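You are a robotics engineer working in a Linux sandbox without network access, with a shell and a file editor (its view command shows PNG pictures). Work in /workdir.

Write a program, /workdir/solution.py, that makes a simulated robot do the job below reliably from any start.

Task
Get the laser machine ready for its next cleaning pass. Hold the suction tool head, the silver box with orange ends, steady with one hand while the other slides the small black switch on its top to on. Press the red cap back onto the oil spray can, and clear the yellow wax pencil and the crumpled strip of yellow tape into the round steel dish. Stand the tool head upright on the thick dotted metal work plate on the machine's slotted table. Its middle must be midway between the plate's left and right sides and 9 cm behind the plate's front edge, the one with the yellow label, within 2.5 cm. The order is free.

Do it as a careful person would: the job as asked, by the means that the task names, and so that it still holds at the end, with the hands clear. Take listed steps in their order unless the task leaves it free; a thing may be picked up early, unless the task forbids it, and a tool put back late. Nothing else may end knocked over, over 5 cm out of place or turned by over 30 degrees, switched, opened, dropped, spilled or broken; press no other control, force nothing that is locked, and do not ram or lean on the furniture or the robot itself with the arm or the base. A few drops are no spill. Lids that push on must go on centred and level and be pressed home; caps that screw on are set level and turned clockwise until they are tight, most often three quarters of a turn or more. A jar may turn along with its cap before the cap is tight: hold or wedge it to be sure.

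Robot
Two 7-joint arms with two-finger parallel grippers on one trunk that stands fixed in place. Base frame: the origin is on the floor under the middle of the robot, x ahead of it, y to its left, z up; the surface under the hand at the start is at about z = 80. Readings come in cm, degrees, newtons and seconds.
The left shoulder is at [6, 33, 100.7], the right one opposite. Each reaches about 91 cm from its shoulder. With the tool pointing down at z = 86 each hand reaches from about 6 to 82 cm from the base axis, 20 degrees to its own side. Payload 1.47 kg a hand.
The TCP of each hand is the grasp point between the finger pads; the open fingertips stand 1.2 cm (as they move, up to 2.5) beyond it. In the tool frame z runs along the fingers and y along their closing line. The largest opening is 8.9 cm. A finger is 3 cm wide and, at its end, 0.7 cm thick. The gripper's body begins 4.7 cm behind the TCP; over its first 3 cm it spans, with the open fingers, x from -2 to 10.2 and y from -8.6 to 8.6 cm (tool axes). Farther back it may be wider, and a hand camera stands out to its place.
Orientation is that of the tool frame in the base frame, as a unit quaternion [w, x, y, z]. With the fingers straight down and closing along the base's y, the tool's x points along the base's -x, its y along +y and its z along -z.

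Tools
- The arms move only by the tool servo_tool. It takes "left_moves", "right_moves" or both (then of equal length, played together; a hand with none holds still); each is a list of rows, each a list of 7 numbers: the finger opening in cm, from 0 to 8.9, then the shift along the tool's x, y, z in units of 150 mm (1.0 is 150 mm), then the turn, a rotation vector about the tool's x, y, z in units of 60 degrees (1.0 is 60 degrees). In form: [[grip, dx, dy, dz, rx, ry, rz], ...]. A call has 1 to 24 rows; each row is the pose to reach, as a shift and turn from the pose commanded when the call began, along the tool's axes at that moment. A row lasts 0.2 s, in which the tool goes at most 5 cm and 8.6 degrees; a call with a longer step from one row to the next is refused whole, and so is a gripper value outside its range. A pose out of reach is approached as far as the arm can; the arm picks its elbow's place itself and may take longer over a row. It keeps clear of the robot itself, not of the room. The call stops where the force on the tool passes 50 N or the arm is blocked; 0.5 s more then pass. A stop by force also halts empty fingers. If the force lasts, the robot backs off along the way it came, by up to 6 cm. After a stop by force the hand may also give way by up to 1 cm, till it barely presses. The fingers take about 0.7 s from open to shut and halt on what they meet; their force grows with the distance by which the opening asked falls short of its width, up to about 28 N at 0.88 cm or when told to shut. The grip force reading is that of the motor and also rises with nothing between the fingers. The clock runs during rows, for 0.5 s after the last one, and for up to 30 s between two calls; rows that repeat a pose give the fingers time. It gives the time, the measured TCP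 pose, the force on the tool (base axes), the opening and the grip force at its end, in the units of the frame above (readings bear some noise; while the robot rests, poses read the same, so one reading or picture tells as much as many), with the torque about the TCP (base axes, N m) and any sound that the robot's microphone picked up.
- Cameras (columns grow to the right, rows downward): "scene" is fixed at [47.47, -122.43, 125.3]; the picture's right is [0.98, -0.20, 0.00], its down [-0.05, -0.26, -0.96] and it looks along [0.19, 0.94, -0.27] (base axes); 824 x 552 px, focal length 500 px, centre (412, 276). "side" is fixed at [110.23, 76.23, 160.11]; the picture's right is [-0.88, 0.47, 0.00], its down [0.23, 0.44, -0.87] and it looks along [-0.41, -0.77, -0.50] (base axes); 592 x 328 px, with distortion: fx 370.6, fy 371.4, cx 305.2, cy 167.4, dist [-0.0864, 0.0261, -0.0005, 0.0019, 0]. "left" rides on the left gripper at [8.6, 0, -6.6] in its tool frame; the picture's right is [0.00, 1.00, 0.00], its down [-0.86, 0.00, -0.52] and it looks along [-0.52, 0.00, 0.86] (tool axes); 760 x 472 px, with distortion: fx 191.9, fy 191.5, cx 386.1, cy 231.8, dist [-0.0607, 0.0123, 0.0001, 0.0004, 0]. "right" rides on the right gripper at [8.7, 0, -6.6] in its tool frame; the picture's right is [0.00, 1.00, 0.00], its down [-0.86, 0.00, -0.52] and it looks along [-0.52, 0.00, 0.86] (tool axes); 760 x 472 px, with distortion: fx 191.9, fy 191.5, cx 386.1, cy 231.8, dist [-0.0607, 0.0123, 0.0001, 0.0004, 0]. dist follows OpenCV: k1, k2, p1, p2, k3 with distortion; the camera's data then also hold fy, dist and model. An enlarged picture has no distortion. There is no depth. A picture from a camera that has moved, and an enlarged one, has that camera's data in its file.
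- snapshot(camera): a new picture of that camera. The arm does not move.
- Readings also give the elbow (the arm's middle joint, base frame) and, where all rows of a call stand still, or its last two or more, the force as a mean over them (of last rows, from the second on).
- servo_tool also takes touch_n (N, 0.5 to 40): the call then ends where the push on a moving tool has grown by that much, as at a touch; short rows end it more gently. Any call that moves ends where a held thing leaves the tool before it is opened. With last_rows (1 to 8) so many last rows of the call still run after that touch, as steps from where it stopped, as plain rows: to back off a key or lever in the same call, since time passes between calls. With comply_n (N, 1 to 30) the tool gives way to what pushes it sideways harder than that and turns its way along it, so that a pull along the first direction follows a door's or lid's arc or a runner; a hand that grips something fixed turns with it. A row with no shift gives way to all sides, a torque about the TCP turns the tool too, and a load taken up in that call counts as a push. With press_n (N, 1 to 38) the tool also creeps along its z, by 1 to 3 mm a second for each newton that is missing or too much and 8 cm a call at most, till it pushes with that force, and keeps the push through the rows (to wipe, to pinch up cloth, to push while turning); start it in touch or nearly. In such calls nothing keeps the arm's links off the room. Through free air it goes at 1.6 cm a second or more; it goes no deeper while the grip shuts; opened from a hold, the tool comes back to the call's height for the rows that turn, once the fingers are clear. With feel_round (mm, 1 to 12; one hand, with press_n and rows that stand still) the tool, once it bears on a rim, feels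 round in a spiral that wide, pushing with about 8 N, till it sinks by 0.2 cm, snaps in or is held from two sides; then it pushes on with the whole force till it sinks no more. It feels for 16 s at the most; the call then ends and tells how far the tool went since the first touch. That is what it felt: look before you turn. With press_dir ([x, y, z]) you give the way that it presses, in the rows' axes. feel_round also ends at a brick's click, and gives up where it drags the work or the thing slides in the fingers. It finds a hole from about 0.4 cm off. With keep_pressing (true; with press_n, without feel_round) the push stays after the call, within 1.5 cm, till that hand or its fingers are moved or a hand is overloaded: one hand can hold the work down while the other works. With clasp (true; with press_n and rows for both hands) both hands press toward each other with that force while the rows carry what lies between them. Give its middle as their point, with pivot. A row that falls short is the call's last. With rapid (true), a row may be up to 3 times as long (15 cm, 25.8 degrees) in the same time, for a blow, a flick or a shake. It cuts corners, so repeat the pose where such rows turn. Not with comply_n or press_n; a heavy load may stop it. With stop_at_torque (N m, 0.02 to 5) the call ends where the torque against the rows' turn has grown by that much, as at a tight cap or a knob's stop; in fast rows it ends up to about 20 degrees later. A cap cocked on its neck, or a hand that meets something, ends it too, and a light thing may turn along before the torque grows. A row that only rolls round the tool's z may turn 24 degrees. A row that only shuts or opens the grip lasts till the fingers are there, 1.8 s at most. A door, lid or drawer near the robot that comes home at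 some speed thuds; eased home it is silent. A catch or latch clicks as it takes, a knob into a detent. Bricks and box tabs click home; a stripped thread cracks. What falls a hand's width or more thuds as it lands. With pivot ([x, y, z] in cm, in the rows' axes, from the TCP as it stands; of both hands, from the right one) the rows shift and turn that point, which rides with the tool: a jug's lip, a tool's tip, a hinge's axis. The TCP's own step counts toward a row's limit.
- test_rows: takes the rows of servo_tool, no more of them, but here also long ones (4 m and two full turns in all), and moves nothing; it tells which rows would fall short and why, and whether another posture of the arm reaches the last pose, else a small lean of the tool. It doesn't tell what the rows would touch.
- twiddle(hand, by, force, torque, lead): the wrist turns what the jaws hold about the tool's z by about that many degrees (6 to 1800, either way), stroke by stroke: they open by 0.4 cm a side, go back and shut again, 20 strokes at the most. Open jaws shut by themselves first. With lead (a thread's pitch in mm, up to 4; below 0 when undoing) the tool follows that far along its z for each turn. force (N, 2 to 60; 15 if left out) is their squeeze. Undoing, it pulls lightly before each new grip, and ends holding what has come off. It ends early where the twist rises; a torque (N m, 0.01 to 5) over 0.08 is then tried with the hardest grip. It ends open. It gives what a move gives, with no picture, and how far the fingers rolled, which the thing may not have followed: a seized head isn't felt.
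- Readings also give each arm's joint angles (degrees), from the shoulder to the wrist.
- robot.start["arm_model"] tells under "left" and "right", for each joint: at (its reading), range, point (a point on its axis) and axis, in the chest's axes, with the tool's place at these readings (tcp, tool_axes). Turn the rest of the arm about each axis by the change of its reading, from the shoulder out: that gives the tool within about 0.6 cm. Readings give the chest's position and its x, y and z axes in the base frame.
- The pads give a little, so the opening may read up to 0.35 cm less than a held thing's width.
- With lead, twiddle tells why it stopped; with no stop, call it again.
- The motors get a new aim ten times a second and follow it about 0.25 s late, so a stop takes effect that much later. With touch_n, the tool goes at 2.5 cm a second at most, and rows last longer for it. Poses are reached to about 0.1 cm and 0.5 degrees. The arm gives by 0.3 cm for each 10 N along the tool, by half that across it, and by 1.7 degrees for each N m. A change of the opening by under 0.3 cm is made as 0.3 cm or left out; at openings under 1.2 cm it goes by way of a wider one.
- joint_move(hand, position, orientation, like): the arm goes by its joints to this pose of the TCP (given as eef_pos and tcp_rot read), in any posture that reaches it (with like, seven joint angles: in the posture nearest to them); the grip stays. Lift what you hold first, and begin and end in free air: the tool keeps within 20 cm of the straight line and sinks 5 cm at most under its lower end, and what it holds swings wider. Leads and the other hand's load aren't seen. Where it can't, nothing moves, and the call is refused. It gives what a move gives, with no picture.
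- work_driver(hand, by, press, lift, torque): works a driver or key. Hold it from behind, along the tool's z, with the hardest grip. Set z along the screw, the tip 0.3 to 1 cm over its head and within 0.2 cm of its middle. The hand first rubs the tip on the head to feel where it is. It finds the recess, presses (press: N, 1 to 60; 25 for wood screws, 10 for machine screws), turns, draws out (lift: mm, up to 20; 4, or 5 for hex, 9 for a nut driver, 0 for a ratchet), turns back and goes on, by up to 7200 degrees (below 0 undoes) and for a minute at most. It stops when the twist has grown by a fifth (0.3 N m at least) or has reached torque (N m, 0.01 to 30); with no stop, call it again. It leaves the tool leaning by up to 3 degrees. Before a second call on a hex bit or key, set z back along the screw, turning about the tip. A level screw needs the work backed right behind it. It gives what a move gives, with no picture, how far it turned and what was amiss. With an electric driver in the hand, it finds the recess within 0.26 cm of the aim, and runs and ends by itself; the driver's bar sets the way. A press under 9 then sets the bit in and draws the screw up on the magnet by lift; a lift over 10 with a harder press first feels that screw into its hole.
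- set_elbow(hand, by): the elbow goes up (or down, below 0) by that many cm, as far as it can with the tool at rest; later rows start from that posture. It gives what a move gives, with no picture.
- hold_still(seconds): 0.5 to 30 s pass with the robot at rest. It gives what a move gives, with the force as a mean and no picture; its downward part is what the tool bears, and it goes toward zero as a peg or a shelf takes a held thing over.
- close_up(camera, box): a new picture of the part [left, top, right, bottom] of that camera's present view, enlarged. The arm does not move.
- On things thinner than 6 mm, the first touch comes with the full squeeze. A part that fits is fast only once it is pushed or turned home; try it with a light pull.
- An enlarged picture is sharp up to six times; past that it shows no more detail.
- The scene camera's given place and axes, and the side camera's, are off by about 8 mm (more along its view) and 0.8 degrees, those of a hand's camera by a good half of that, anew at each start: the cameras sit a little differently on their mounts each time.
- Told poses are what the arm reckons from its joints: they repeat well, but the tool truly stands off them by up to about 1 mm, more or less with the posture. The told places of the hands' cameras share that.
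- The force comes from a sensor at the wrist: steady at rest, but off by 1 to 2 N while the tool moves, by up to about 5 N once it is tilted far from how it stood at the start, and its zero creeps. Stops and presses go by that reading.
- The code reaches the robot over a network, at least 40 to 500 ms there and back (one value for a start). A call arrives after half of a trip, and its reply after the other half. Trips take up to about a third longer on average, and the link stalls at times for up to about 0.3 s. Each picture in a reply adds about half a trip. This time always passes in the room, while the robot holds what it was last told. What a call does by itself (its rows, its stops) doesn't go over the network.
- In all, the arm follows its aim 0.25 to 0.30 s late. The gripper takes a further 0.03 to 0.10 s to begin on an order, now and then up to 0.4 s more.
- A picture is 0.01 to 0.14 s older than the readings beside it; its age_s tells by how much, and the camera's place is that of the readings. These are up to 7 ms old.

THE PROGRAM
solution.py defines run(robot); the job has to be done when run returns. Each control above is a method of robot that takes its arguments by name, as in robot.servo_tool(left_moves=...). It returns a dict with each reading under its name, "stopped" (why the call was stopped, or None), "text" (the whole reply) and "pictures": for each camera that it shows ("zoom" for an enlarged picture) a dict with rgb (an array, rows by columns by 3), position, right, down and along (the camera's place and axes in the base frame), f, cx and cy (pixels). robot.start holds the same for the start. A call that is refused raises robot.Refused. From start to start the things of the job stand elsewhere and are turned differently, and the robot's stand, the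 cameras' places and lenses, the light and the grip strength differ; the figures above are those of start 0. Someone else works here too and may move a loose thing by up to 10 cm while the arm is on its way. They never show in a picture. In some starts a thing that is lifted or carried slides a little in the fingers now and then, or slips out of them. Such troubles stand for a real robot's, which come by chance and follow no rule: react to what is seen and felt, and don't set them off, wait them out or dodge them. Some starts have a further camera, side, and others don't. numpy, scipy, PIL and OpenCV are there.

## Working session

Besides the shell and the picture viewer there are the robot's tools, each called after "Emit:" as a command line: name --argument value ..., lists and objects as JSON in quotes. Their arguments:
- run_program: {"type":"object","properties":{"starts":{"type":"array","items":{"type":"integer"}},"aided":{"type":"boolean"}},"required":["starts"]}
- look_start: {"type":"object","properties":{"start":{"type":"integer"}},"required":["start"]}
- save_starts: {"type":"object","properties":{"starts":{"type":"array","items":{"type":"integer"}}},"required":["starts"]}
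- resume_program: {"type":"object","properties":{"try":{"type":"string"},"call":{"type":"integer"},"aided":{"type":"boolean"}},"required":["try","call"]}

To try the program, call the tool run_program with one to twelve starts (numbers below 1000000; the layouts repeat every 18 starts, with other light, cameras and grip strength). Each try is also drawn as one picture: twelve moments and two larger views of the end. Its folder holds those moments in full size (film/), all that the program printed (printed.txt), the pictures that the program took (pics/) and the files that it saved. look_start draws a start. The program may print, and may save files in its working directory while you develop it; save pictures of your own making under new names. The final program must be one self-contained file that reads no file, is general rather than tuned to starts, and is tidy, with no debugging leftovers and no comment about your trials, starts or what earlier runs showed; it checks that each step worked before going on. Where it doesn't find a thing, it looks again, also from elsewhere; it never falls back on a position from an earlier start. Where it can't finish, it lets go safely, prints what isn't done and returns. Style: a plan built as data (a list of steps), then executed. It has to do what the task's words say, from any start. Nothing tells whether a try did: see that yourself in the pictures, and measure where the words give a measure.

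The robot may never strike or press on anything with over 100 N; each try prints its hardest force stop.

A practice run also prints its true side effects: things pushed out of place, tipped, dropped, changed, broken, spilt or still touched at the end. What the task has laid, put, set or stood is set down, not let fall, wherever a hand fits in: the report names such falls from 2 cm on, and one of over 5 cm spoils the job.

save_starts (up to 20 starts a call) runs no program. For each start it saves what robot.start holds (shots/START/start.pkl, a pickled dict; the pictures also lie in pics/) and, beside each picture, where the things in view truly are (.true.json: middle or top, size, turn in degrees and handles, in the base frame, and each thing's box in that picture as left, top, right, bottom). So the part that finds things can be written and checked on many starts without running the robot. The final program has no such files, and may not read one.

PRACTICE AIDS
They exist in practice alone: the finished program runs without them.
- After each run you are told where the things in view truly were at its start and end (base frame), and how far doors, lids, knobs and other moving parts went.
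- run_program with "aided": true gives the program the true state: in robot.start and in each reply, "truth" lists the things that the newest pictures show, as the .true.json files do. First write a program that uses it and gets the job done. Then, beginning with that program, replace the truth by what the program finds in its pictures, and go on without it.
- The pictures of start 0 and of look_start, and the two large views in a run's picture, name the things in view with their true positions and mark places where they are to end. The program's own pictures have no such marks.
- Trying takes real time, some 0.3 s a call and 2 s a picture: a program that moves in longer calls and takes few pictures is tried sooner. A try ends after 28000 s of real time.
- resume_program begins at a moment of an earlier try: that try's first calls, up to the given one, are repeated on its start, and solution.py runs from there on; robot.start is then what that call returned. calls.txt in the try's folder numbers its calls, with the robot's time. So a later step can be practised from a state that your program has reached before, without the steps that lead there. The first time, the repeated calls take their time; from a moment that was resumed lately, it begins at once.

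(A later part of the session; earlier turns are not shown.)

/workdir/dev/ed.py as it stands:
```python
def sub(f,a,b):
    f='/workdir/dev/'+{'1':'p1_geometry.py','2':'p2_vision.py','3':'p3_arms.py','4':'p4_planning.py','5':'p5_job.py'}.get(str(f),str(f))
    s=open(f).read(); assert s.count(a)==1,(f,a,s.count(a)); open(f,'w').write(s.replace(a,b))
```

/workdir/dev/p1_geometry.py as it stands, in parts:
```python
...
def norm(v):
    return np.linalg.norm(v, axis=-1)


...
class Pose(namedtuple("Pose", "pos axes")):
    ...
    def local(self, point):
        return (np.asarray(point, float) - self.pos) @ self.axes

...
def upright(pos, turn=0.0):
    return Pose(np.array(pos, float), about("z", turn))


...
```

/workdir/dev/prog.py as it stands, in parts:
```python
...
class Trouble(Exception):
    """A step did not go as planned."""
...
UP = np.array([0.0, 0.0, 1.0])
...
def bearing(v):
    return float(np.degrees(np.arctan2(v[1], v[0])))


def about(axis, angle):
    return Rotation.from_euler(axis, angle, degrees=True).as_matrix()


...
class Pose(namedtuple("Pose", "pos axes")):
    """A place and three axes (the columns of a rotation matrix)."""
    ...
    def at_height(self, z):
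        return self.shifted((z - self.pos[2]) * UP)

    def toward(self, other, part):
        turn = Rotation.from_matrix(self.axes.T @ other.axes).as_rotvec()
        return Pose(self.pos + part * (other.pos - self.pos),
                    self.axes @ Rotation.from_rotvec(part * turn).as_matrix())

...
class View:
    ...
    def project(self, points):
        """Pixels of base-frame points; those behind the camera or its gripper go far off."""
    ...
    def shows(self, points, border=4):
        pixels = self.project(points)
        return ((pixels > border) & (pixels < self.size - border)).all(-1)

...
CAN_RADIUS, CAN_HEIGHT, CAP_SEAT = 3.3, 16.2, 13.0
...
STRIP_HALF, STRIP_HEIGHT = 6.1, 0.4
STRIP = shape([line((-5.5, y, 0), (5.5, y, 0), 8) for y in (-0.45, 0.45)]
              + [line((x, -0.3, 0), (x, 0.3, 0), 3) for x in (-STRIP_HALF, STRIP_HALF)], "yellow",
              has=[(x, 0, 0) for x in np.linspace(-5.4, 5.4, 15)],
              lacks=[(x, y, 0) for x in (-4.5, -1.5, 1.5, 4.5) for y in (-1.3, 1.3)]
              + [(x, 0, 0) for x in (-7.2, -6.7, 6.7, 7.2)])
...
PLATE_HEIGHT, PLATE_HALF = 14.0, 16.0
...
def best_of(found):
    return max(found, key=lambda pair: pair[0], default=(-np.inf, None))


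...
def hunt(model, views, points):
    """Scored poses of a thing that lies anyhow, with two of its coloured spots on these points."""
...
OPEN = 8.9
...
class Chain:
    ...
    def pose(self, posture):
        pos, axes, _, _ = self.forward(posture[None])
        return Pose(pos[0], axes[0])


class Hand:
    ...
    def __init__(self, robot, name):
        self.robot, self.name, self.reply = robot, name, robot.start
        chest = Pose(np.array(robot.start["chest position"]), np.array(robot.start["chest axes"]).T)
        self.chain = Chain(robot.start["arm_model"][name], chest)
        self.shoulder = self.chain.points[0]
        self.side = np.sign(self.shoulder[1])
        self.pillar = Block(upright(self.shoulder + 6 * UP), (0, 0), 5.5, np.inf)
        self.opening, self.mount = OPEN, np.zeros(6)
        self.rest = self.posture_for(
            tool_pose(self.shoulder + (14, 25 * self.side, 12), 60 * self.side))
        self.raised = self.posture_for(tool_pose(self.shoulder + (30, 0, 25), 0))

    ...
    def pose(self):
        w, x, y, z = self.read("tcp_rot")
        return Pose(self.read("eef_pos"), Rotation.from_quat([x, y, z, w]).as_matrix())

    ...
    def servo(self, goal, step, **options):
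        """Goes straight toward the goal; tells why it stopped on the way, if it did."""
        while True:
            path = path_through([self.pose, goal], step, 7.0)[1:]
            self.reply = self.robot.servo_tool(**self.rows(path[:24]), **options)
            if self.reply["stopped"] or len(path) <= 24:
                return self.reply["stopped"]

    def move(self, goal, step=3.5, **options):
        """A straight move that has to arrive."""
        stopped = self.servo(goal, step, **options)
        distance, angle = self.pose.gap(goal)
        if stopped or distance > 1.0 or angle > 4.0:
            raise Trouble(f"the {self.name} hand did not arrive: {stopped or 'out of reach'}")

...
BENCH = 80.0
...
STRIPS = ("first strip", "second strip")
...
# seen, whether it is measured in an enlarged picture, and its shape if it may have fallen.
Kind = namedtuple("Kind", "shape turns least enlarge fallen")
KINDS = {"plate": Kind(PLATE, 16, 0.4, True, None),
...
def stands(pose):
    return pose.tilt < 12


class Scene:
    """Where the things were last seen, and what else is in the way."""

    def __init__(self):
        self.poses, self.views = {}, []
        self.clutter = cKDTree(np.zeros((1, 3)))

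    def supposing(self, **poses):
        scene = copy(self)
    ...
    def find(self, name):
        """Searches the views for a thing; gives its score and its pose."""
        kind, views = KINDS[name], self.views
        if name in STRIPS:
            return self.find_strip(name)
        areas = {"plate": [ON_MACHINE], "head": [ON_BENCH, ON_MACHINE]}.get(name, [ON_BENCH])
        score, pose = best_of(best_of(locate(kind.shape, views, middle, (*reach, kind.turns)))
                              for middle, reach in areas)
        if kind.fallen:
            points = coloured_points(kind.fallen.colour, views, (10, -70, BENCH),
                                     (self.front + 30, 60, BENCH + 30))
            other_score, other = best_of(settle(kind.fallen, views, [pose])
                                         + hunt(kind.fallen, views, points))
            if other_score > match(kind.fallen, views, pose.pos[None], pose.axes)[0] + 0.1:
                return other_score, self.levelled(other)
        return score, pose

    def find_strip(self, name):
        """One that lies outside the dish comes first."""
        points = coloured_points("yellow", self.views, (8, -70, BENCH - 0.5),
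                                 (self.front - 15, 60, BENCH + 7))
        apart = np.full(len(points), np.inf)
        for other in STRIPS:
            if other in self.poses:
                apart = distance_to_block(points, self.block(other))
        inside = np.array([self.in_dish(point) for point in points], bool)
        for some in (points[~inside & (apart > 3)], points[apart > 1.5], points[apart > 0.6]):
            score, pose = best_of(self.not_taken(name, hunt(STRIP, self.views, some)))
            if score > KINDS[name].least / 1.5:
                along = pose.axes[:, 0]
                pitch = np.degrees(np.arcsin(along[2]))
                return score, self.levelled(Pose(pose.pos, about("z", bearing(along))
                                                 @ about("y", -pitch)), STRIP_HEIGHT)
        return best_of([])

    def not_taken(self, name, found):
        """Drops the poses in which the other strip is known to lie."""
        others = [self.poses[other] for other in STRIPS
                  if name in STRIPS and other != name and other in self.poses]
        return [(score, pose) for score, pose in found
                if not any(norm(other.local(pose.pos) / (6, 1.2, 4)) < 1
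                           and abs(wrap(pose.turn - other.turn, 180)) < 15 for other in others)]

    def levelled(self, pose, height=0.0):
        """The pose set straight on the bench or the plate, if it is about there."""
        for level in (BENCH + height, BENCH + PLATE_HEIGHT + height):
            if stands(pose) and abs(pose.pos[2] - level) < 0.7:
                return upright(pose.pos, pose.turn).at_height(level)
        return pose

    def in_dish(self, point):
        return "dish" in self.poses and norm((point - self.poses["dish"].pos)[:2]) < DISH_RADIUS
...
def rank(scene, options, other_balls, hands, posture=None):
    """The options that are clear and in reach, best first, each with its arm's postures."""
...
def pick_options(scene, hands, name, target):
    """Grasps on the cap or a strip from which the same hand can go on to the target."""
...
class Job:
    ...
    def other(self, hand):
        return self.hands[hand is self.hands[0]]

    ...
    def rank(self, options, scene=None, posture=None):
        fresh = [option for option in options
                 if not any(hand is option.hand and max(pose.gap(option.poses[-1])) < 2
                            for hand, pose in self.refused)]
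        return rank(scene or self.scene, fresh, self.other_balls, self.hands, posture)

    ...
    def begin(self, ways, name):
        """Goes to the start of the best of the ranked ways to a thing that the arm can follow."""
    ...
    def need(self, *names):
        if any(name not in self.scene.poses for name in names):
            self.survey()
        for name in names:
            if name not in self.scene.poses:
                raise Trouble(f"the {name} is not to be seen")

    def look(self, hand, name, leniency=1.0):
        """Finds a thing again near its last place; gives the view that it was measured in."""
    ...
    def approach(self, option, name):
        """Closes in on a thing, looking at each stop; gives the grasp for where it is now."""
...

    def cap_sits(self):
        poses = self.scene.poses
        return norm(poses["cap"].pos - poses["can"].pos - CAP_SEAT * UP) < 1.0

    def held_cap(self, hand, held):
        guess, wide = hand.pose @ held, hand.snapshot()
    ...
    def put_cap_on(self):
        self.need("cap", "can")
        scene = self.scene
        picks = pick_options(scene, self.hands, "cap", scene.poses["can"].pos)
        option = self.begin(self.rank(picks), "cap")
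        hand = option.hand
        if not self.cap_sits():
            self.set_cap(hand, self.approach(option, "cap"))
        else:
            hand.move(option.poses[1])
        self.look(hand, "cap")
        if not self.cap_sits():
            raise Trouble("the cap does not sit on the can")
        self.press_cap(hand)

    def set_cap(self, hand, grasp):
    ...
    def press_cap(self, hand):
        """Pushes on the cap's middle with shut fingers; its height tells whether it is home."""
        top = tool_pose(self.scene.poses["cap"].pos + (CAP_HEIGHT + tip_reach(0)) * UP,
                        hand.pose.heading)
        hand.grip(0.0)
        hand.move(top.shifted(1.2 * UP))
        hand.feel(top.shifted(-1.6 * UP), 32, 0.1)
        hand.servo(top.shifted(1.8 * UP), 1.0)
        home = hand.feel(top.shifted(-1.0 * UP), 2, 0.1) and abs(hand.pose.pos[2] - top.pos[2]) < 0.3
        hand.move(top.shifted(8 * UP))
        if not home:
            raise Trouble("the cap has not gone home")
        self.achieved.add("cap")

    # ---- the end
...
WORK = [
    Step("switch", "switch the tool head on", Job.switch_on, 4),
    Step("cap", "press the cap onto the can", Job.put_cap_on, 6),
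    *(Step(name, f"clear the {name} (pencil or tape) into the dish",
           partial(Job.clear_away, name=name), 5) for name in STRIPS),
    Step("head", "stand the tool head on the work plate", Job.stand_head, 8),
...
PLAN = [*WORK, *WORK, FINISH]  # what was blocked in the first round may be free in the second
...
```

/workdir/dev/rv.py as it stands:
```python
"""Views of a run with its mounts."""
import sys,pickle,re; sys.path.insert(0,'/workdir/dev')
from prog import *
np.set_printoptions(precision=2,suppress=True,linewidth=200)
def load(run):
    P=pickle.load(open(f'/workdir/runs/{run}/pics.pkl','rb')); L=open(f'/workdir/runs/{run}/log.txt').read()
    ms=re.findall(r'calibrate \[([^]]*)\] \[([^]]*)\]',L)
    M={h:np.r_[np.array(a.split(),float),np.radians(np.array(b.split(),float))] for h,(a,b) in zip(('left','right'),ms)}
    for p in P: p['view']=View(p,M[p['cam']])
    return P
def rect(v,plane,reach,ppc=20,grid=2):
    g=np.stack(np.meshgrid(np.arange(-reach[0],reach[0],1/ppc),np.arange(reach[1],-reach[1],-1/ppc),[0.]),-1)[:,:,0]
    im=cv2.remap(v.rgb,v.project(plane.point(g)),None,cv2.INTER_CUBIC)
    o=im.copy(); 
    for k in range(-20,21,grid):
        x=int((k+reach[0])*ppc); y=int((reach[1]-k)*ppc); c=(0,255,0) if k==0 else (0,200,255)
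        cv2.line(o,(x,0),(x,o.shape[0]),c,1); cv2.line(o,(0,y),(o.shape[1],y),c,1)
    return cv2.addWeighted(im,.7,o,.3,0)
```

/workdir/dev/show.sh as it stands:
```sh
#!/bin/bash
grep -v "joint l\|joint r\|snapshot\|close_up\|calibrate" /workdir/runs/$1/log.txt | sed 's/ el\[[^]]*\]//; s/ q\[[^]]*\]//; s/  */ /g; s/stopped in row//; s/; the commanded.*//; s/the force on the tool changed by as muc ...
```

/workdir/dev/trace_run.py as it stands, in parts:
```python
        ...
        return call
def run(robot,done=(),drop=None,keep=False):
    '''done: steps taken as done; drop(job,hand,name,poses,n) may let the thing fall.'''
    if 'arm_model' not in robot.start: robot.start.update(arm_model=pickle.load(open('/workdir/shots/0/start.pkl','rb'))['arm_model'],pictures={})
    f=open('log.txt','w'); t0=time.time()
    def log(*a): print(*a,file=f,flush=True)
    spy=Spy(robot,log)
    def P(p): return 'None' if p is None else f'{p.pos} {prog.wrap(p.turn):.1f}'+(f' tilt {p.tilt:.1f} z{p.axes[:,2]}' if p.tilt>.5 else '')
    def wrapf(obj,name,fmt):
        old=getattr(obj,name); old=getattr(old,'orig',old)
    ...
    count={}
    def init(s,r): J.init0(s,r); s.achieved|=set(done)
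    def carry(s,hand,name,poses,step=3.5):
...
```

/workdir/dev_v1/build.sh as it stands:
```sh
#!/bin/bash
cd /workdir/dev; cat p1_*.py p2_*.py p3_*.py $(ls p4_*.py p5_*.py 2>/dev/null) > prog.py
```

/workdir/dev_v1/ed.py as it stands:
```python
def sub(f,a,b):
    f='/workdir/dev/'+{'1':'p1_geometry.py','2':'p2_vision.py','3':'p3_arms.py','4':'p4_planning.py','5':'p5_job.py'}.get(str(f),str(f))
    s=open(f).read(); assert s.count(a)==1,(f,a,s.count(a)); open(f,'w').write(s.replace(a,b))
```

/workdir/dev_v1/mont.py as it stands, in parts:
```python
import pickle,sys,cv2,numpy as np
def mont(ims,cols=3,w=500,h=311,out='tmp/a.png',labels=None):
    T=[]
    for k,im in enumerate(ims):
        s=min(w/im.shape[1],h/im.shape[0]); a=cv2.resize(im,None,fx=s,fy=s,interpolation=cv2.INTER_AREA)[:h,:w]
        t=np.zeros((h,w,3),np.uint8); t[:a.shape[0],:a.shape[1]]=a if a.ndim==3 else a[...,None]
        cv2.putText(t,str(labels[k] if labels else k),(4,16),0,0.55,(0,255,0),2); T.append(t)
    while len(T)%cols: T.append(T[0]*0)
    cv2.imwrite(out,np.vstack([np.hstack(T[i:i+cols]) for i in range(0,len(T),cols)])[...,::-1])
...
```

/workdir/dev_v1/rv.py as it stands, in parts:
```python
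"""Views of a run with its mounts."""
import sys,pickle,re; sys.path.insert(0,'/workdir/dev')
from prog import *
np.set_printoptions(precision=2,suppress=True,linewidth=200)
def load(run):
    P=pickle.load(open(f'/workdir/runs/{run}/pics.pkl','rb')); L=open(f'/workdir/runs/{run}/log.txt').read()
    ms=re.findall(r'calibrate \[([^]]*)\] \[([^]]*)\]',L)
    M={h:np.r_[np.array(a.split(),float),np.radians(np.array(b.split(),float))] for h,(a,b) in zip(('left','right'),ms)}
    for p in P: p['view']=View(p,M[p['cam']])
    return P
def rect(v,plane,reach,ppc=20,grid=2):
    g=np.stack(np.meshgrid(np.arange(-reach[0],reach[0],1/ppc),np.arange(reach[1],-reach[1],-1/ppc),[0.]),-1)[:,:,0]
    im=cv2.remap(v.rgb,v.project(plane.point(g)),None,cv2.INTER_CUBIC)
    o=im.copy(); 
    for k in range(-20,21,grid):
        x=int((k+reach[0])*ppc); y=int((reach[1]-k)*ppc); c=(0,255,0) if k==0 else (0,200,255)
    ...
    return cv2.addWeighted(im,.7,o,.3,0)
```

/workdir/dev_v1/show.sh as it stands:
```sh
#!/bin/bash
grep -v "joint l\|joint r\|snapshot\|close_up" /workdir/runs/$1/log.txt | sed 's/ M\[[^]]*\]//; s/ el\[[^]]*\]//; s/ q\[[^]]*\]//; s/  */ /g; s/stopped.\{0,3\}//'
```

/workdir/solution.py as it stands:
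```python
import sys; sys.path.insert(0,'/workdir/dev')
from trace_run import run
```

```bash
cd /workdir && cp solution_v022.py solution.py; bash dev/show.sh 025_start3 | sed -n '/left the tool\|held thing/,$p' | grep "TRUTH\|hunt\|find\|PRINT\|locate [fs]\|begin" | cut -c1-150 | head -40; grep -B12 -A1 "held thing" runs/025_start3/log.txt | head -14 | cut -c1-130; grep -m2 heard runs/025_start3/log.txt | sed 's/.*\] \[.heard/heard/'; bash dev/show.sh 025_start13 | grep -B9 -A12 "not gone home" | cut -c1-130
```

```text
PRINT Trying to clear the second strip (pencil or tape) into the dish: the right hand did not arrive:  10 : the held thing left the tool
 TRUTH tape [35.7, 3.8, 83.2] yaw -105.0 tilt 15
 > hunt second strip pts51 -inf None
 > hunt second strip pts816 0.80 [35.67 3.42 83.02] 69.5 tilt 14.9 z[0.18 0.18 0.97]
 > hunt second strip pts1290 0.80 [35.67 3.44 83.01] 68.8 tilt 164.4 z[-0.21 -0.17 -0.96]
 > find second strip -inf None
PRINT Trying to clear the second strip (pencil or tape) into the dish: the second strip is not to be seen
 > hunt second strip pts44 0.69 [35.37 3.07 81.77] 70.3 tilt 27.0 z[0.19 0.41 0.89]
 > hunt second strip pts860 0.70 [35.37 3.01 81.71] -108.8 tilt 27.9 z[0.2 0.42 0.88]
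 > hunt second strip pts1302 0.69 [35.68 3.53 82.98] 70.8 tilt 16.1 z[0.22 0.17 0.96]
 > find second strip -inf None
PRINT Trying to clear the second strip (pencil or tape) into the dish: the second strip is not to be seen
 > hunt second strip pts81 0.83 [35.54 3.69 83.04] 70.3 tilt 162.6 z[-0.24 -0.17 -0.95]
 > find second strip 0.63 [34.57 1.28 79.96] -100.9 tilt 57.0 z[0.16 0.82 0.54]
PRINT Trying to clear the second strip (pencil or tape) into the dish: no hand has a free way to the second strip
 > hunt second strip pts50 -inf None
 > hunt second strip pts805 0.80 [35.55 3.56 83.03] -109.7 tilt 17.0 z[0.24 0.17 0.96]
 > hunt second strip pts1286 0.80 [35.56 3.55 83.02] -110.8 tilt 18.2 z[0.27 0.15 0.95]
 > find second strip -inf None
PRINT Trying to clear the second strip (pencil or tape) into the dish: the second strip is not to be seen
 > begin right of 8 lean 55 [ 53. 8. 111.] [ 53. 8. 107.] [ 57. 8. 102.] [62. 8. 97.] [ 62. 8. 113.] [ 85. -20. 113.] [ 85. -20. 111.] [ 75. -20. 118.
 TRUTH head [84.8, -25.7, 103.5] yaw -90.0 tilt 0
 > hunt second strip pts42 -inf None
 > hunt second strip pts825 0.77 [35.59 3.46 82.93] -109.8 tilt 164.1 z[-0.19 -0.2 -0.96]
 > hunt second strip pts1291 0.77 [35.63 3.46 82.98] -108.8 tilt 14.3 z[0.1 0.22 0.97]
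 > find second strip -inf None
PRINT Trying to clear the second strip (pencil or tape) into the dish: the second strip is not to be seen
 > hunt second strip pts62 0.88 [35.52 3.63 83.13] -109.0 tilt 14.7 z[0.19 0.17 0.97]
 > find second strip 0.59 [35.48 3.72 81.86] 64.3 tilt 64.2 z[-0.39 -0.81 0.43]
 > begin left of 8 lean 0 [ 35. 4. 111.] [35. 4. 98.] [35. 4. 93.] [35. 4. 86.] [ 35. 4. 111.] [ 37. 6. 105.] hd 68
 > locate second strip n1 1.23 [35.28 2.05 81.86] 92.3 tilt 64.2 z[ 0.04 -0.9 0.43]
PRINT Trying to clear the second strip (pencil or tape) into the dish: the second strip has moved
 > begin left of 8 lean 0 [ 35. 2. 111.] [35. 2. 98.] [35. 2. 93.] [35. 2. 86.] [ 35. 2. 111.] [ 37. 6. 105.] hd 98
 > locate second strip n1 1.23 [34.24 -0.18 81.86] 52.2 tilt 64.2 z[-0.55 -0.71 0.43]
PRINT Trying to clear the second strip (pencil or tape) into the dish: the second strip has moved
PRINT Trying to clear the second strip (pencil or tape) into the dish: no hand has a free way to the second strip
 > hunt second strip pts52 -inf None
 > hunt second strip pts836 0.81 [35.53 3.46 83.07] -109.3 tilt 164.9 z[-0.18 -0.19 -0.97]
 > hunt second strip pts1304 0.82 [35.52 3.46 83.05] -109.6 tilt 164.1 z[-0.2 -0.19 -0.96]
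 > find second strip -inf None
#128 snapshot right pic32
   > locate second strip n1 1.52 [ 17.87 -20.5   80.4 ] -87.1
#129 t222 servo r  p[ 17.88 -20.51  88.92] F[-0.1  0.7 -0.6] M[-0.13  0.    0.01] w3.52 gf0.0 el[ -9. -41. 125.] q[ 35 -43  27 163
#130 snapshot right pic33
   > locate second strip n1 1.47 [ 17.9  -20.56  80.4 ] -86.7
#131 t224 servo r  p[ 17.91 -20.6   84.94] F[-0.4  0.4 -0.3] M[-0.09 -0.03  0.02] w3.52 gf0.0 el[ -8. -39. 126.] q[ 35 -39  30 167
#132 t227 servo r {'touch_n': 2} p[ 17.94 -20.57  82.86] F[-0.3 -0.2  0.5] M[-0.08 -0.04 -0.01] w3.52 gf0.1 el[ -6. -38. 127.] q[ 
#133 t228 servo r  p[ 17.9  -20.45  82.96] F[ 0.   0.7 -0.5] M[-0.13  0.   -0.01] w3.52 gf0.0 el[ -6. -38. 127.] q[ 34 -34  32 169
#134 t229 servo r  p[ 17.89 -20.45  83.06] F[ 0.2  0.5 -0.4] M[-0.1   0.02 -0.02] w1.4 gf26.4 el[ -6. -38. 127.] q[ 34 -35  32 168
#135 test right every row is in reach
   > begin right of 8 lean 25 [ 18. -20.  83.] [ 18. -20.  88.] [37.  6. 88.] [37.  6. 84.] hd -80
#136 t231 servo r  p[ 17.92 -20.52  88.37] F[-0.1  0.3 -0.8] M[-0.1  -0.02  0.  ] w1.4 gf25.5 el[ -9. -41. 125.] q[ 35 -43  28 164
#137 t234 servo r  p[36.17  4.8  88.49] F[-0.1  0.9 -0.7] M[-0.15 -0.02  0.  ] w0.0 gf20.1 el[ 19. -22. 125.] q[ 29  26  36 100 -3
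PRINT Trying to clear the second strip (pencil or tape) into the dish: the right hand did not arrive: stopped in row 10 (right han
heard: click', "'click'"] 
heard: snap', "'snap'"] stopped in row 8 (left hand): the force on the tool changed by as much as was asked; the commanded pose now li
#84 t136 l p[ 47.77 15.97 108.19] F[ 0.2 0.1 -0.2] M[-0.02 0.02 0. ] w7.48 gf0.0 
 TRUTH lid [46.9, 16.0, 95.4] yaw -89.0 tilt 7
 > locate cap n1 1.45 [46.59 15.97 93. ] 0.0
#86 t137 l p[ 47.78 15.99 108.2 ] F[ 0.4 -0.5 0.7] M[ 0.07 0.07 -0.01] w0.0 gf19.8 
#87 t139 l p[ 46.61 15.83 101.14] F[ 0.1 -0.2 0. ] M[0.02 0.02 0. ] w0.0 gf19.8 
#88 t144 l T32 p[ 47.05 15.82 100.05] F[ 1.5 0.3 23.9] M[-0.02 -0.21 -0.03] w0.0 gf17.9 
#89 t145 l p[ 46.32 16.17 100.45] F[ 2. -0.8 4.7] M[ 0.06 0. -0.01] w0.0 gf18.8 
#90 t146 l T2 p[ 46.22 16.15 100.35] F[0.2 0.3 0.3] M[-0.05 0.04 0. ] w0.0 gf19.1  3 : touch
#91 t147 l p[ 46.47 16. 108. ] F[ 0.5 0. -0.1] M[ 0. 0.08 -0.01] w0.0 gf19.5 
PRINT Trying to press the cap onto the can: the cap has not gone home
#93 test left every row is in reach
 > begin left of 8 lean 0 [ 47. 16. 111.] [ 47. 16. 108.] [ 47. 16. 103.] [47. 16. 96.] [ 47. 16. 111.] [ 48. 16. 105.] hd 1
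#94 t150 l p[ 46.58 15.95 108.29] F[0.1 0. 0.6] M[0. 0.01 0. ] w0.0 gf19.3 
 TRUTH lid [47.7, 16.0, 95.4] yaw -88.0 tilt 0
 > locate cap n1 1.52 [47.52 16.03 93. ] 0.0
#96 t152 l p[ 47.54 16.04 101.15] F[ 0.4 -0.4 0.3] M[ 0.06 0.06 -0.01] w0.0 gf19.3 
#97 t157 l T32 p[ 47.68 15.97 100.05] F[-6.1 2.7 28.5] M[ 0.04 0.54 -0.02] w0.0 gf17.8 ['heard: snap', "'snap'"] 
#98 t158 l p[ 47.43 16.09 100.07] F[ 1.4 -0.4 2.4] M[-0.01 -0.01 -0.01] w0.0 gf17.5 
#99 t159 l T2 p[ 47.4 16.11 100.05] F[0.1 0. 1. ] M[ 0.03 0.05 -0.01] w0.0 gf17.7  4 : touch
#100 t160 l p[ 47.48 16.05 107.89] F[-0.1 0.2 -0.4] M[-0.03 -0.01 -0.01] w0.0 gf20.1 
#101 t162 l p[ 47.51 16.05 113.9 ] F[0.3 0.1 0.2] M[-0.02 0.05 -0.01] w0.0 gf19.3 
#102 t163 l p[ 47.49 15.95 116.94] F[ 0.1 -0.2 0.5] M[0.02 0.02 0. ] w0.0 gf19.2 
```

```bash
cd /workdir && python - <<'EOF'
import sys; sys.path.insert(0,'dev')
from rv import *
P=load('025_start3')
ims=[]
for k,p in enumerate(P):
    if k>30 and p['kind']=='snapshot':
        px=p['view'].project(np.array([[37.1,6,82.]]))[0]; d=norm(p['view'].pose.pos-(37.1,6,82))
        if p['view'].shows(np.array([[37.1,6,82.]]),40)[0]: 
            r=int(192*12/d); im=cv2.getRectSubPix(p['rgb'],(2*r,2*r),tuple(map(float,px))); im=cv2.resize(im,(210,210),interpolation=cv2.INTER_CUBIC); cv2.putText(im,f'{k}',(3,15),0,.5,(0,255,0)); ims.append(im)
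print(len(ims))
ims=ims[:12]+ims[-6:]
cv2.imwrite('tmp/a.png',np.vstack([np.hstack(ims[i:i+6]) for i in (0,6,12)])[...,::-1])
EOF
```

```text
46
```

View /workdir/tmp/a.png

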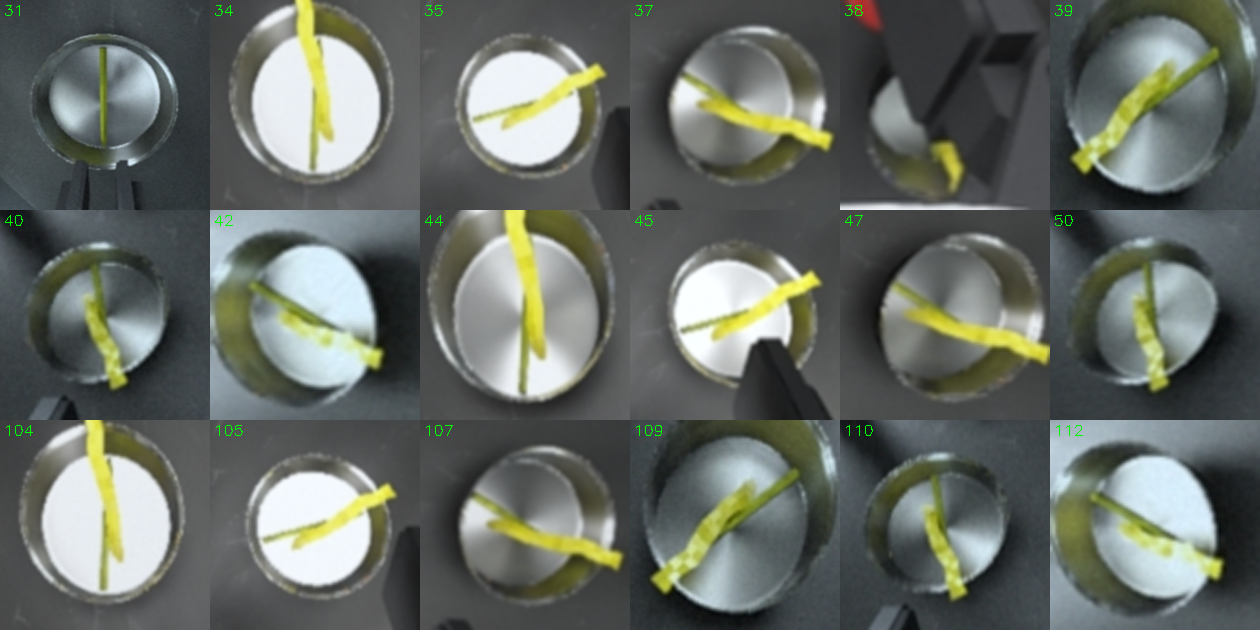

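```bash
cd /workdir && python - <<'EOF'
import sys; sys.path.insert(0,'dev')
from ed import sub
sub(4,'''        for some in (points[~inside & (apart > 3)], points[apart > 1.5], points[apart > 0.6]):
            score, pose = best_of(self.not_taken(name, hunt(STRIP, self.views, some)))
''','''        for some in (points[~inside & (apart > 3)], points[apart > 1.5], points[apart > 0.6]):
            score, pose = best_of(
                (score, pose) for score, pose in self.not_taken(name, hunt(STRIP, self.views, some))
                if abs(pose.axes[2, 0]) < 0.7
                and pose.pos[2] - STRIP_HALF * abs(pose.axes[2, 0]) > BENCH - 0.7)
''')
sub(4,"norm(other.local(pose.pos) / (6, 1.2, 4)) < 1","norm(other.local(pose.pos) / (2.0, 1.2, 2.5)) < 1")
EOF
bash dev/build.sh; cat tmp/t6.py; cat > tmp/t9.py <<'EOF'
import sys; sys.path.insert(0,'dev')
from rv import *
P=load('025_start3')
for k in range(34,114,10):
    if k>=74: k+=8
    vs=[p['view'] for p in P[k:k+10]]
    sc=Scene(); sc.views=vs; sc.poses={'dish':upright((37.1,6,80)),STRIPS[0]:upright((37.1,6.2,82.1),60),'plate':upright((75.4,-26,94))}
    s,p=sc.find(STRIPS[1]); print(k,[q['kind'][0] for q in P[k:k+10]].count('c'),round(s,2),p and (p.pos,round(p.turn),round(p.tilt)))
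    for v in vs: v.layers.clear()
EOF
python tmp/t9.py
```

```text
import sys,time,glob; sys.path.insert(0,'dev')
from rv import *
for run in sorted(glob.glob('runs/01[23]_start*'))[int(sys.argv[1])::2]:
    run=run[5:]; P=load(run)[:10]; sc=Scene(); sc.views=[p['view'] for p in P]; T={}; t=time.time()
    for p in P: T.update(p['truth'])
    s=run
    for name in KINDS:
        score,p=sc.find(name)
        if p is None: s+=' none'; continue
        sc.poses[name]=p
        if name in('plate','can','dish'): continue
        c=p.point((0,0,{'head':9.7,'cap':2.3}.get(name,0))); tr=[T[n][0] for n in {'head':['head'],'cap':['lid']}.get(name,('pencil','tape')) if n in T]
        e=min((c-t for t in tr),key=norm) if tr else c*0
        s+=f' | {name[0]} {score:.2f} '+(f'{norm(e[:2]):.1f},{e[2]:.1f} t{p.tilt:.0f}' if norm(e)<3 else f'X{c.round().astype(int)}')
    pts=coloured_points("yellow",sc.views,(8,-70,79.5),(sc.front-15,60,87))
    for o in STRIPS: pts=pts[distance_to_block(pts,sc.block(o))>3]
    R=[r for r in hunt(STRIP,sc.views,pts) if min(norm(r[1].pos-sc.poses[o].pos) for o in STRIPS)>4]
    print(s,'| 3rd',len(pts),R and (round(R[0][0],2),R[0][1].pos.round()),f'{time.time()-t:.0f}s',flush=True)
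34 0 0.8 (array([35.49,  3.51, 83.22]), -108, 14)
44 0 0.69 (array([35.47,  3.54, 82.69]), -106, 17)
54 0 0.81 (array([35.44,  3.53, 82.86]), 72, 15)
64 0 0.79 (array([35.58,  3.71, 83.28]), 73, 13)
82 0 0.78 (array([35.56,  3.59, 83.15]), 72, 13)
92 0 0.88 (array([35.6 ,  3.74, 83.48]), 73, 13)
102 0 0.95 (array([35.43,  3.45, 83.05]), 72, 15)
112 0 0.72 (array([36.67,  1.79, 87.74]), 82, 33)
```

```bash
cd /workdir && python - <<'EOF'
import sys; sys.path.insert(0,'dev')
from ed import sub
sub('trace_run.py',"def run(robot,done=(),drop=None,keep=False):","def run(robot,done=(),drop=None,poses={}):")
sub('trace_run.py',"s.achieved|=set(done)","s.achieved|=set(done); s.scene.poses.update(poses)")
# the cap's seat is a level too
sub(4,'''Kind = namedtuple("Kind", "shape turns least enlarge fallen")''','''Kind = namedtuple("Kind", "shape turns least enlarge fallen")''')
sub(4,'''                return other_score, self.levelled(other)
''','''                return other_score, levelled(other, 0, CAP_SEAT if name == "cap" else PLATE_HEIGHT)
''')
sub(4,'''                return score, self.levelled(Pose(pose.pos, about("z", bearing(along))
                                                 @ about("y", -pitch)), STRIP_HEIGHT)
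''','''                axes = about("z", bearing(along)) @ about("y", -pitch)
                return score, levelled(Pose(pose.pos, axes), STRIP_HEIGHT)
''')
sub(4,'''    def levelled(self, pose, height=0.0):
        """The pose set straight on the bench or the plate, if it is about there."""
        for level in (BENCH + height, BENCH + PLATE_HEIGHT + height):
            if stands(pose) and abs(pose.pos[2] - level) < 0.7:
                return upright(pose.pos, pose.turn).at_height(level)
        return pose

''','')
sub(4,'''    return pose.tilt < 12

''','''    return pose.tilt < 12


def levelled(pose, *heights):
    """The pose set straight at one of these heights over the bench, if it is about there."""
    for height in heights:
        if stands(pose) and abs(pose.pos[2] - BENCH - height) < 0.7:
            return upright(pose.pos, pose.turn).at_height(BENCH + height)
    return pose

''')
sub(3,'''        self.opening, self.mount = OPEN, np.zeros(6)
''','''        self.opening, self.mount, self.sounds = OPEN, np.zeros(6), ""
''')
sub(3,'''            if self.reply["stopped"] or len(path) <= 24:
''','''            self.sounds += str(self.reply.get("heard", ""))
            if self.reply["stopped"] or len(path) <= 24:
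''')
sub(5,'''    def cap_sits(self):
        poses = self.scene.poses
        return norm(poses["cap"].pos - poses["can"].pos - CAP_SEAT * UP) < 1.0

''','')
sub(5,'''        self.need("cap", "can")
        scene = self.scene
        picks = pick_options(scene, self.hands, "cap", scene.poses["can"].pos)
        option = self.begin(self.rank(picks), "cap")
        hand = option.hand
        if not self.cap_sits():
            self.set_cap(hand, self.approach(option, "cap"))
        else:
            hand.move(option.poses[1])
        self.look(hand, "cap")
        if not self.cap_sits():
            raise Trouble("the cap does not sit on the can")
        self.press_cap(hand)
''','''        self.need("cap")
        scene = self.scene
        sits = abs(scene.poses["cap"].pos[2] - BENCH - CAP_SEAT) < 1
        if sits:
            scene.poses["can"] = upright(scene.poses["cap"].pos).at_height(BENCH)
        self.need("can")
        picks = pick_options(scene, self.hands, "cap", scene.poses["can"].pos)
        option = self.begin(self.rank(picks), "cap")
        hand = option.hand
        if sits:
            hand.move(option.poses[1])
        else:
            self.set_cap(hand, self.approach(option, "cap"))
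        self.look(hand, "cap")
        self.press_cap(hand)
''')
sub(5,'''        """Pushes on the cap's middle with shut fingers; its height tells whether it is home."""
''','''        """Pushes on the cap's middle with shut fingers; a snap and its height tell that it is home."""
''')
sub(5,'''        if not home:
''','''        if not home or not any("snap" in hand.sounds for hand in self.hands):
''')
sub(5,'''        self.achieved.add("cap")
''','''        self.scene.poses["can"] = upright(top.pos).at_height(BENCH)
        self.achieved.add("cap")
''')
EOF
bash dev/build.sh
cat > solution.py <<'EOF'
import sys; sys.path.insert(0,'/workdir/dev')
import prog, trace_run
def run(robot):
    trace_run.run(robot,done=('switch','head','cap','first strip'),poses={'first strip':prog.upright((37.1,6.2,82.1),60),'can':prog.upright((37.6,30.8,80)),'cap':prog.upright((37.6,30.8,93))})
EOF
```

```text
(no output)
```

Emit:
resume_program --try "025_start3" --call 137 --aided true

```text
start 3: the program ran to its end; ended at 334 s after 57 calls; force stops 0; side effects: none; picture: runs/026_start3/film.png
truly, at the start (base frame, cm): suction tool head middle [62.3, 2.6, 89.7], turned -90.0 degrees; tool head switch middle [62.0, -5.2, 92.8], slid to 0.0 (shut 0.0, open 0.9); penetrating oil can middle [37.6, 30.9, 88.1], turned -113.0 degrees; wax pencil middle [40.8, -10.5, 80.4], turned 160.0 degrees; steel parts dish middle [37.1, 6.0, 82.1], turned -157.0 degrees; crumpled tape middle [18.1, -20.6, 80.2], turned -85.0 degrees; metal work plate middle [98.6, -23.2, 92.0], turned -90.0 degrees; load key middle [47.8, 37.0, 88.1], slid to -0.0 (shut 0.0, open 0.4); chuck turn key middle [52.4, 35.6, 88.1], slid to -0.0 (shut 0.0, open 0.4); lid middle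 [27.0, 32.5, 82.3], turned -90.0 degrees; head up key middle [52.4, 39.9, 88.1], slid to -0.0 (shut 0.0, open 0.4); park key middle [47.8, 43.5, 88.1], slid to -0.0 (shut 0.0, open 0.4); sooty test piece middle [51.5, 17.5, 80.4], turned -102.0 degrees; power dial middle [57.9, 37.5, 88.3], turned to 60.0 degrees (shut 0.0, open 120.0); head down key middle [52.4, 44.2, 88.1], slid to -0.0 (shut 0.0, open 0.4)
truly, at the end (base frame, cm): suction tool head middle [62.1, 2.5, 89.7], turned -89.0 degrees; tool head switch middle [62.0, -6.2, 92.8], slid to 0.9 (shut 0.0, open 0.9); penetrating oil can middle [37.6, 30.8, 88.1], turned -113.0 degrees; wax pencil middle [37.4, 6.1, 81.8], turned 143.0 degrees; steel parts dish middle [37.1, 6.0, 82.1], turned -157.0 degrees; crumpled tape middle [37.3, 6.0, 82.3], turned -85.0 degrees; metal work plate middle [98.6, -23.2, 92.0], turned -90.0 degrees; lid middle [37.6, 30.8, 95.3], turned -90.0 degrees; start key middle [47.8, 60.0, 88.1], slid to -0.0 (shut 0.0, open 0.4); stop key middle [47.8, 53.5, 88.1], slid to -0.0 (shut 0.0, open 0.4); park key middle [47.8, 43.5, 88.1], slid to -0.0 (shut 0.0, open 0.4); head right key middle [52.4, 57.1, 88.1], slid to -0.0 (shut 0.0, open 0.4); head left key middle [52.4, 61.4, 88.1], slid to -0.0 (shut 0.0, open 0.4); table out key middle [52.4, 52.8, 88.1], slid to -0.0 (shut 0.0, open 0.4); table in key middle [52.4, 48.5, 88.1], slid to -0.0 (shut 0.0, open 0.4); load key middle [47.8, 37.0, 88.1], slid to -0.0 (shut 0.0, open 0.4)
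truly, parts that move: tool head switch slides from 0 (shut) to 9 (open) mm: 0 at the start, 0 to 9 on the way, 9 at the end; load key slides from 0 (shut) to 4 (open) mm: -0 at the start, -0 to -0 on the way, -0 at the end; chuck turn key slides from 0 (shut) to 4 (open) mm: -0 at the start, -0 to -0 on the way, -0 at the end; head up key slides from 0 (shut) to 4 (open) mm: -0 at the start, -0 to -0 on the way, -0 at the end; park key slides from 0 (shut) to 4 (open) mm: -0 at the start, -0 to -0 on the way, -0 at the end; power dial turns from 0 (shut) to 120 (open) degrees: 60 at the start, 60 to 60 on the way, 60 at the end; head down key slides from 0 (shut) to 4 (open) mm: -0 at the start, -0 to -0 on the way, -0 at the end; emergency stop slides from 0 (shut) to 7 (open) mm: 0 at the start, 0 to 0 on the way, 0 at the end
All done.
```

```bash
cd /workdir && cat > solution.py <<'EOF'
import sys; sys.path.insert(0,'/workdir/dev')
import prog, trace_run, numpy as np
def run(robot):
    state={'k':0}
    def drop(job,hand,name,poses,n):
        if name!='cap' or len(poses)!=2 or state['k']>=4: return None
        k=state['k']; state['k']+=1
        can=job.scene.poses['can'].pos
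        if k==0: return poses[:1]
        if k==1: return poses
        over=prog.Pose(np.r_[can[:2],poses[1].pos[2]],poses[1].axes)
        return [*poses,over.toward(poses[1],(5.0 if k==2 else 3.0)/8.65)]
    prog.WORK[1]=prog.WORK[1]._replace(tries=6); prog.PLAN[:]=[prog.WORK[1]]
    trace_run.run(robot,done=('switch','head',*prog.STRIPS,'hands'),drop=drop)
EOF
```

```text
(no output)
```

Emit:
run_program --starts '[0,10]' --aided true

```text
start 0: the program ran to its end; ended at 401 s after 238 calls; force stops 0; side effects: lubricant/cap on the floor; lubricant/cap was dropped, not set down; picture: runs/027_start0/film.png
truly, at the start (base frame, cm): suction tool head middle [54.4, -26.8, 89.7], turned -90.0 degrees; tool head switch middle [54.2, -34.6, 92.8], slid to 0.0 (shut 0.0, open 0.9); penetrating oil can middle [48.9, 21.1, 88.1], turned 148.0 degrees; wax pencil middle [29.7, -37.8, 80.4], turned 118.0 degrees; steel parts dish middle [28.0, -4.2, 82.1], turned -8.0 degrees; crumpled tape middle [36.1, -50.3, 80.2], turned 176.0 degrees; metal work plate middle [103.6, -28.2, 92.0], turned -90.0 degrees
truly, at the end (base frame, cm): suction tool head middle [54.4, -26.8, 89.7], turned -90.0 degrees; tool head switch middle [54.2, -34.6, 92.8], slid to 0.0 (shut 0.0, open 0.9); penetrating oil can middle [48.9, 21.1, 88.1], turned 148.0 degrees; wax pencil middle [29.7, -37.8, 80.4], turned 118.0 degrees; steel parts dish middle [28.0, -4.2, 82.1], turned -8.0 degrees; crumpled tape middle [36.1, -50.3, 80.2], turned 176.0 degrees; metal work plate middle [103.6, -28.2, 92.0], turned -90.0 degrees; start key middle [52.8, 55.0, 88.1], slid to -0.0 (shut 0.0, open 0.4); stop key middle [52.8, 48.5, 88.1], slid to -0.0 (shut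 0.0, open 0.4); head left key middle [57.4, 56.4, 88.1], slid to -0.0 (shut 0.0, open 0.4)
truly, parts that move: tool head switch slides from 0 (shut) to 9 (open) mm: 0 at the start, 0 to 0 on the way, 0 at the end; load key slides from 0 (shut) to 4 (open) mm: -0 at the start, -0 to -0 on the way, -0 at the end; chuck turn key slides from 0 (shut) to 4 (open) mm: -0 at the start, -0 to -0 on the way, -0 at the end; head up key slides from 0 (shut) to 4 (open) mm: -0 at the start, -0 to -0 on the way, -0 at the end; park key slides from 0 (shut) to 4 (open) mm: -0 at the start, -0 to -0 on the way, -0 at the end; power dial turns from 0 (shut) to 120 (open) degrees: 60 at the start, 60 to 60 on the way, 60 at the end; head down key slides from 0 (shut) to 4 (open) mm: -0 at the start, -0 to -0 on the way, -0 at the end; emergency stop slides from 0 (shut) to 7 (open) mm: 0 at the start, 0 to 0 on the way, 0 at the end
Trying to press the cap onto the can: test drop
Trying to press the cap onto the can: test drop
Trying to press the cap onto the can: test drop
Trying to press the cap onto the can: test drop
Trying to press the cap onto the can: no hand has a free way to the cap
Trying to press the cap onto the can: no hand has a free way to the cap
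Not done: press the cap onto the can

start 10: the program ran to its end; ended at 301 s after 202 calls; force stops 0; side effects: none; picture: runs/027_start10/film.png
truly, at the start (base frame, cm): suction tool head middle [43.8, -15.1, 89.7], turned -90.0 degrees; tool head switch middle [43.5, -22.9, 92.8], slid to 0.0 (shut 0.0, open 0.9); penetrating oil can middle [31.8, 40.9, 88.1], turned 152.0 degrees; wax pencil middle [32.8, -4.7, 80.4], turned 87.0 degrees; steel parts dish middle [29.4, 10.7, 82.1], turned -77.0 degrees; crumpled tape middle [27.7, -22.3, 80.2], turned 51.0 degrees; metal work plate middle [98.7, -13.2, 92.0], turned -90.0 degrees; lid middle [27.0, 28.9, 82.3], turned -90.0 degrees; sooty test piece middle [51.5, 13.9, 80.4], turned -102.0 degrees; load key middle [47.8, 47.0, 88.1], slid to -0.0 (shut 0.0, open 0.4); rusty test piece middle [55.0, 21.9, 80.4], turned -82.0 degrees; chuck turn key middle [52.4, 45.6, 88.1], slid to -0.0 (shut 0.0, open 0.4)
truly, at the end (base frame, cm): suction tool head middle [43.8, -15.1, 89.7], turned -90.0 degrees; tool head switch middle [43.5, -22.9, 92.8], slid to 0.0 (shut 0.0, open 0.9); penetrating oil can middle [31.8, 40.9, 88.1], turned 152.0 degrees; wax pencil middle [32.8, -4.7, 80.4], turned 87.0 degrees; steel parts dish middle [29.4, 10.7, 82.1], turned -77.0 degrees; crumpled tape middle [27.7, -22.3, 80.2], turned 51.0 degrees; metal work plate middle [98.7, -13.2, 92.0], turned -90.0 degrees; park key middle [47.8, 53.5, 88.1], slid to -0.0 (shut 0.0, open 0.4); stop key middle [47.8, 63.5, 88.1], slid to -0.0 (shut 0.0, open 0.4); lid middle [39.8, 43.9, 82.3], turned -81.0 degrees; load key middle [47.8, 47.0, 88.1], slid to -0.0 (shut 0.0, open 0.4); start key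 middle [47.8, 70.0, 88.1], slid to -0.0 (shut 0.0, open 0.4); table in key middle [52.4, 58.5, 88.1], slid to -0.0 (shut 0.0, open 0.4); head down key middle [52.4, 54.2, 88.1], slid to -0.0 (shut 0.0, open 0.4); table out key middle [52.4, 62.8, 88.1], slid to -0.0 (shut 0.0, open 0.4); chuck key middle [52.8, -52.5, 80.7], turned -65.0 degrees
truly, parts that move: tool head switch slides from 0 (shut) to 9 (open) mm: 0 at the start, 0 to 0 on the way, 0 at the end; load key slides from 0 (shut) to 4 (open) mm: -0 at the start, -0 to -0 on the way, -0 at the end; chuck turn key slides from 0 (shut) to 4 (open) mm: -0 at the start, -0 to -0 on the way, -0 at the end; power dial turns from 0 (shut) to 120 (open) degrees: 60 at the start, 60 to 60 on the way, 60 at the end; head up key slides from 0 (shut) to 4 (open) mm: -0 at the start, -0 to -0 on the way, -0 at the end; emergency stop slides from 0 (shut) to 7 (open) mm: 0 at the start, 0 to 0 on the way, 0 at the end; park key slides from 0 (shut) to 4 (open) mm: -0 at the start, -0 to -0 on the way, -0 at the end; head down key slides from 0 (shut) to 4 (open) mm: -0 at the start, -0 to -0 on the way, -0 at the end
Trying to press the cap onto the can: test drop
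Trying to press the cap onto the can: test drop
Trying to press the cap onto the can: no hand has a free way to the cap
Trying to press the cap onto the can: no hand has a free way to the cap
Trying to press the cap onto the can: no hand has a free way to the cap
Trying to press the cap onto the can: no hand has a free way to the cap
Not done: press the cap onto the can
```

```bash
cd /workdir && cp solution_v022.py solution.py; for r in 027_start0 027_start10; do bash dev/show.sh $r | grep "TRUTH\|find cap\|INJECT\|PRINT" | cut -c1-130; done; python - <<'EOF'
import sys; sys.path.insert(0,'dev')
from rv import *
P=load('027_start10')
cv2.imwrite('tmp/a.png',np.hstack([P[-7]['rgb'][:330,100:700],P[-6]['rgb'][:330,100:700]])[...,::-1])
EOF
```

```text
 > find cap 1.06 [31.93 14.37 80. ] 0.0
INJECT DROP cap
PRINT Trying to press the cap onto the can: test drop
 TRUTH lid [33.3, 15.9, 82.3] yaw -93.0 tilt 0
 > find cap 0.88 [33.23 15.97 80. ] 0.0
INJECT DROP cap
PRINT Trying to press the cap onto the can: test drop
 TRUTH lid [42.4, 26.5, 82.3] yaw -98.0 tilt 0
 > find cap 0.66 [42.2 26.6 80. ] 0.0
INJECT DROP cap
PRINT Trying to press the cap onto the can: test drop
 TRUTH lid [28.9, -27.3, 83.2] yaw -133.0 tilt 90
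 > find cap 0.57 [ 28.57 -27.5 80. ] 0.0
INJECT DROP cap
PRINT Trying to press the cap onto the can: test drop
 > find cap 0.42 [66.41 29.88 90.98] -10.9 tilt 129.5 z[ 0.67 0.39 -0.64]
PRINT Trying to press the cap onto the can: no hand has a free way to the cap
 > find cap 0.46 [71.93 32.8 85.7 ] 166.9 tilt 48.5 z[-0.67 -0.34 0.66]
PRINT Trying to press the cap onto the can: no hand has a free way to the cap
PRINT Not done: press the cap onto the can
 > find cap 0.85 [26.93 28.93 80. ] 0.0
INJECT DROP cap
PRINT Trying to press the cap onto the can: test drop
 > find cap 0.73 [26.77 29.07 80. ] 0.0
INJECT DROP cap
PRINT Trying to press the cap onto the can: test drop
 TRUTH lid [39.8, 43.9, 82.3] yaw -81.0 tilt 0
 > find cap 0.62 [39.77 43.87 80. ] 0.0
PRINT Trying to press the cap onto the can: no hand has a free way to the cap
 > find cap 0.66 [39.63 43.8 80. ] 0.0
PRINT Trying to press the cap onto the can: no hand has a free way to the cap
 > find cap 0.66 [39.7 43.97 80. ] 0.0
PRINT Trying to press the cap onto the can: no hand has a free way to the cap
 > find cap 0.61 [39.97 43.8 80. ] 0.0
PRINT Trying to press the cap onto the can: no hand has a free way to the cap
PRINT Not done: press the cap onto the can
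```

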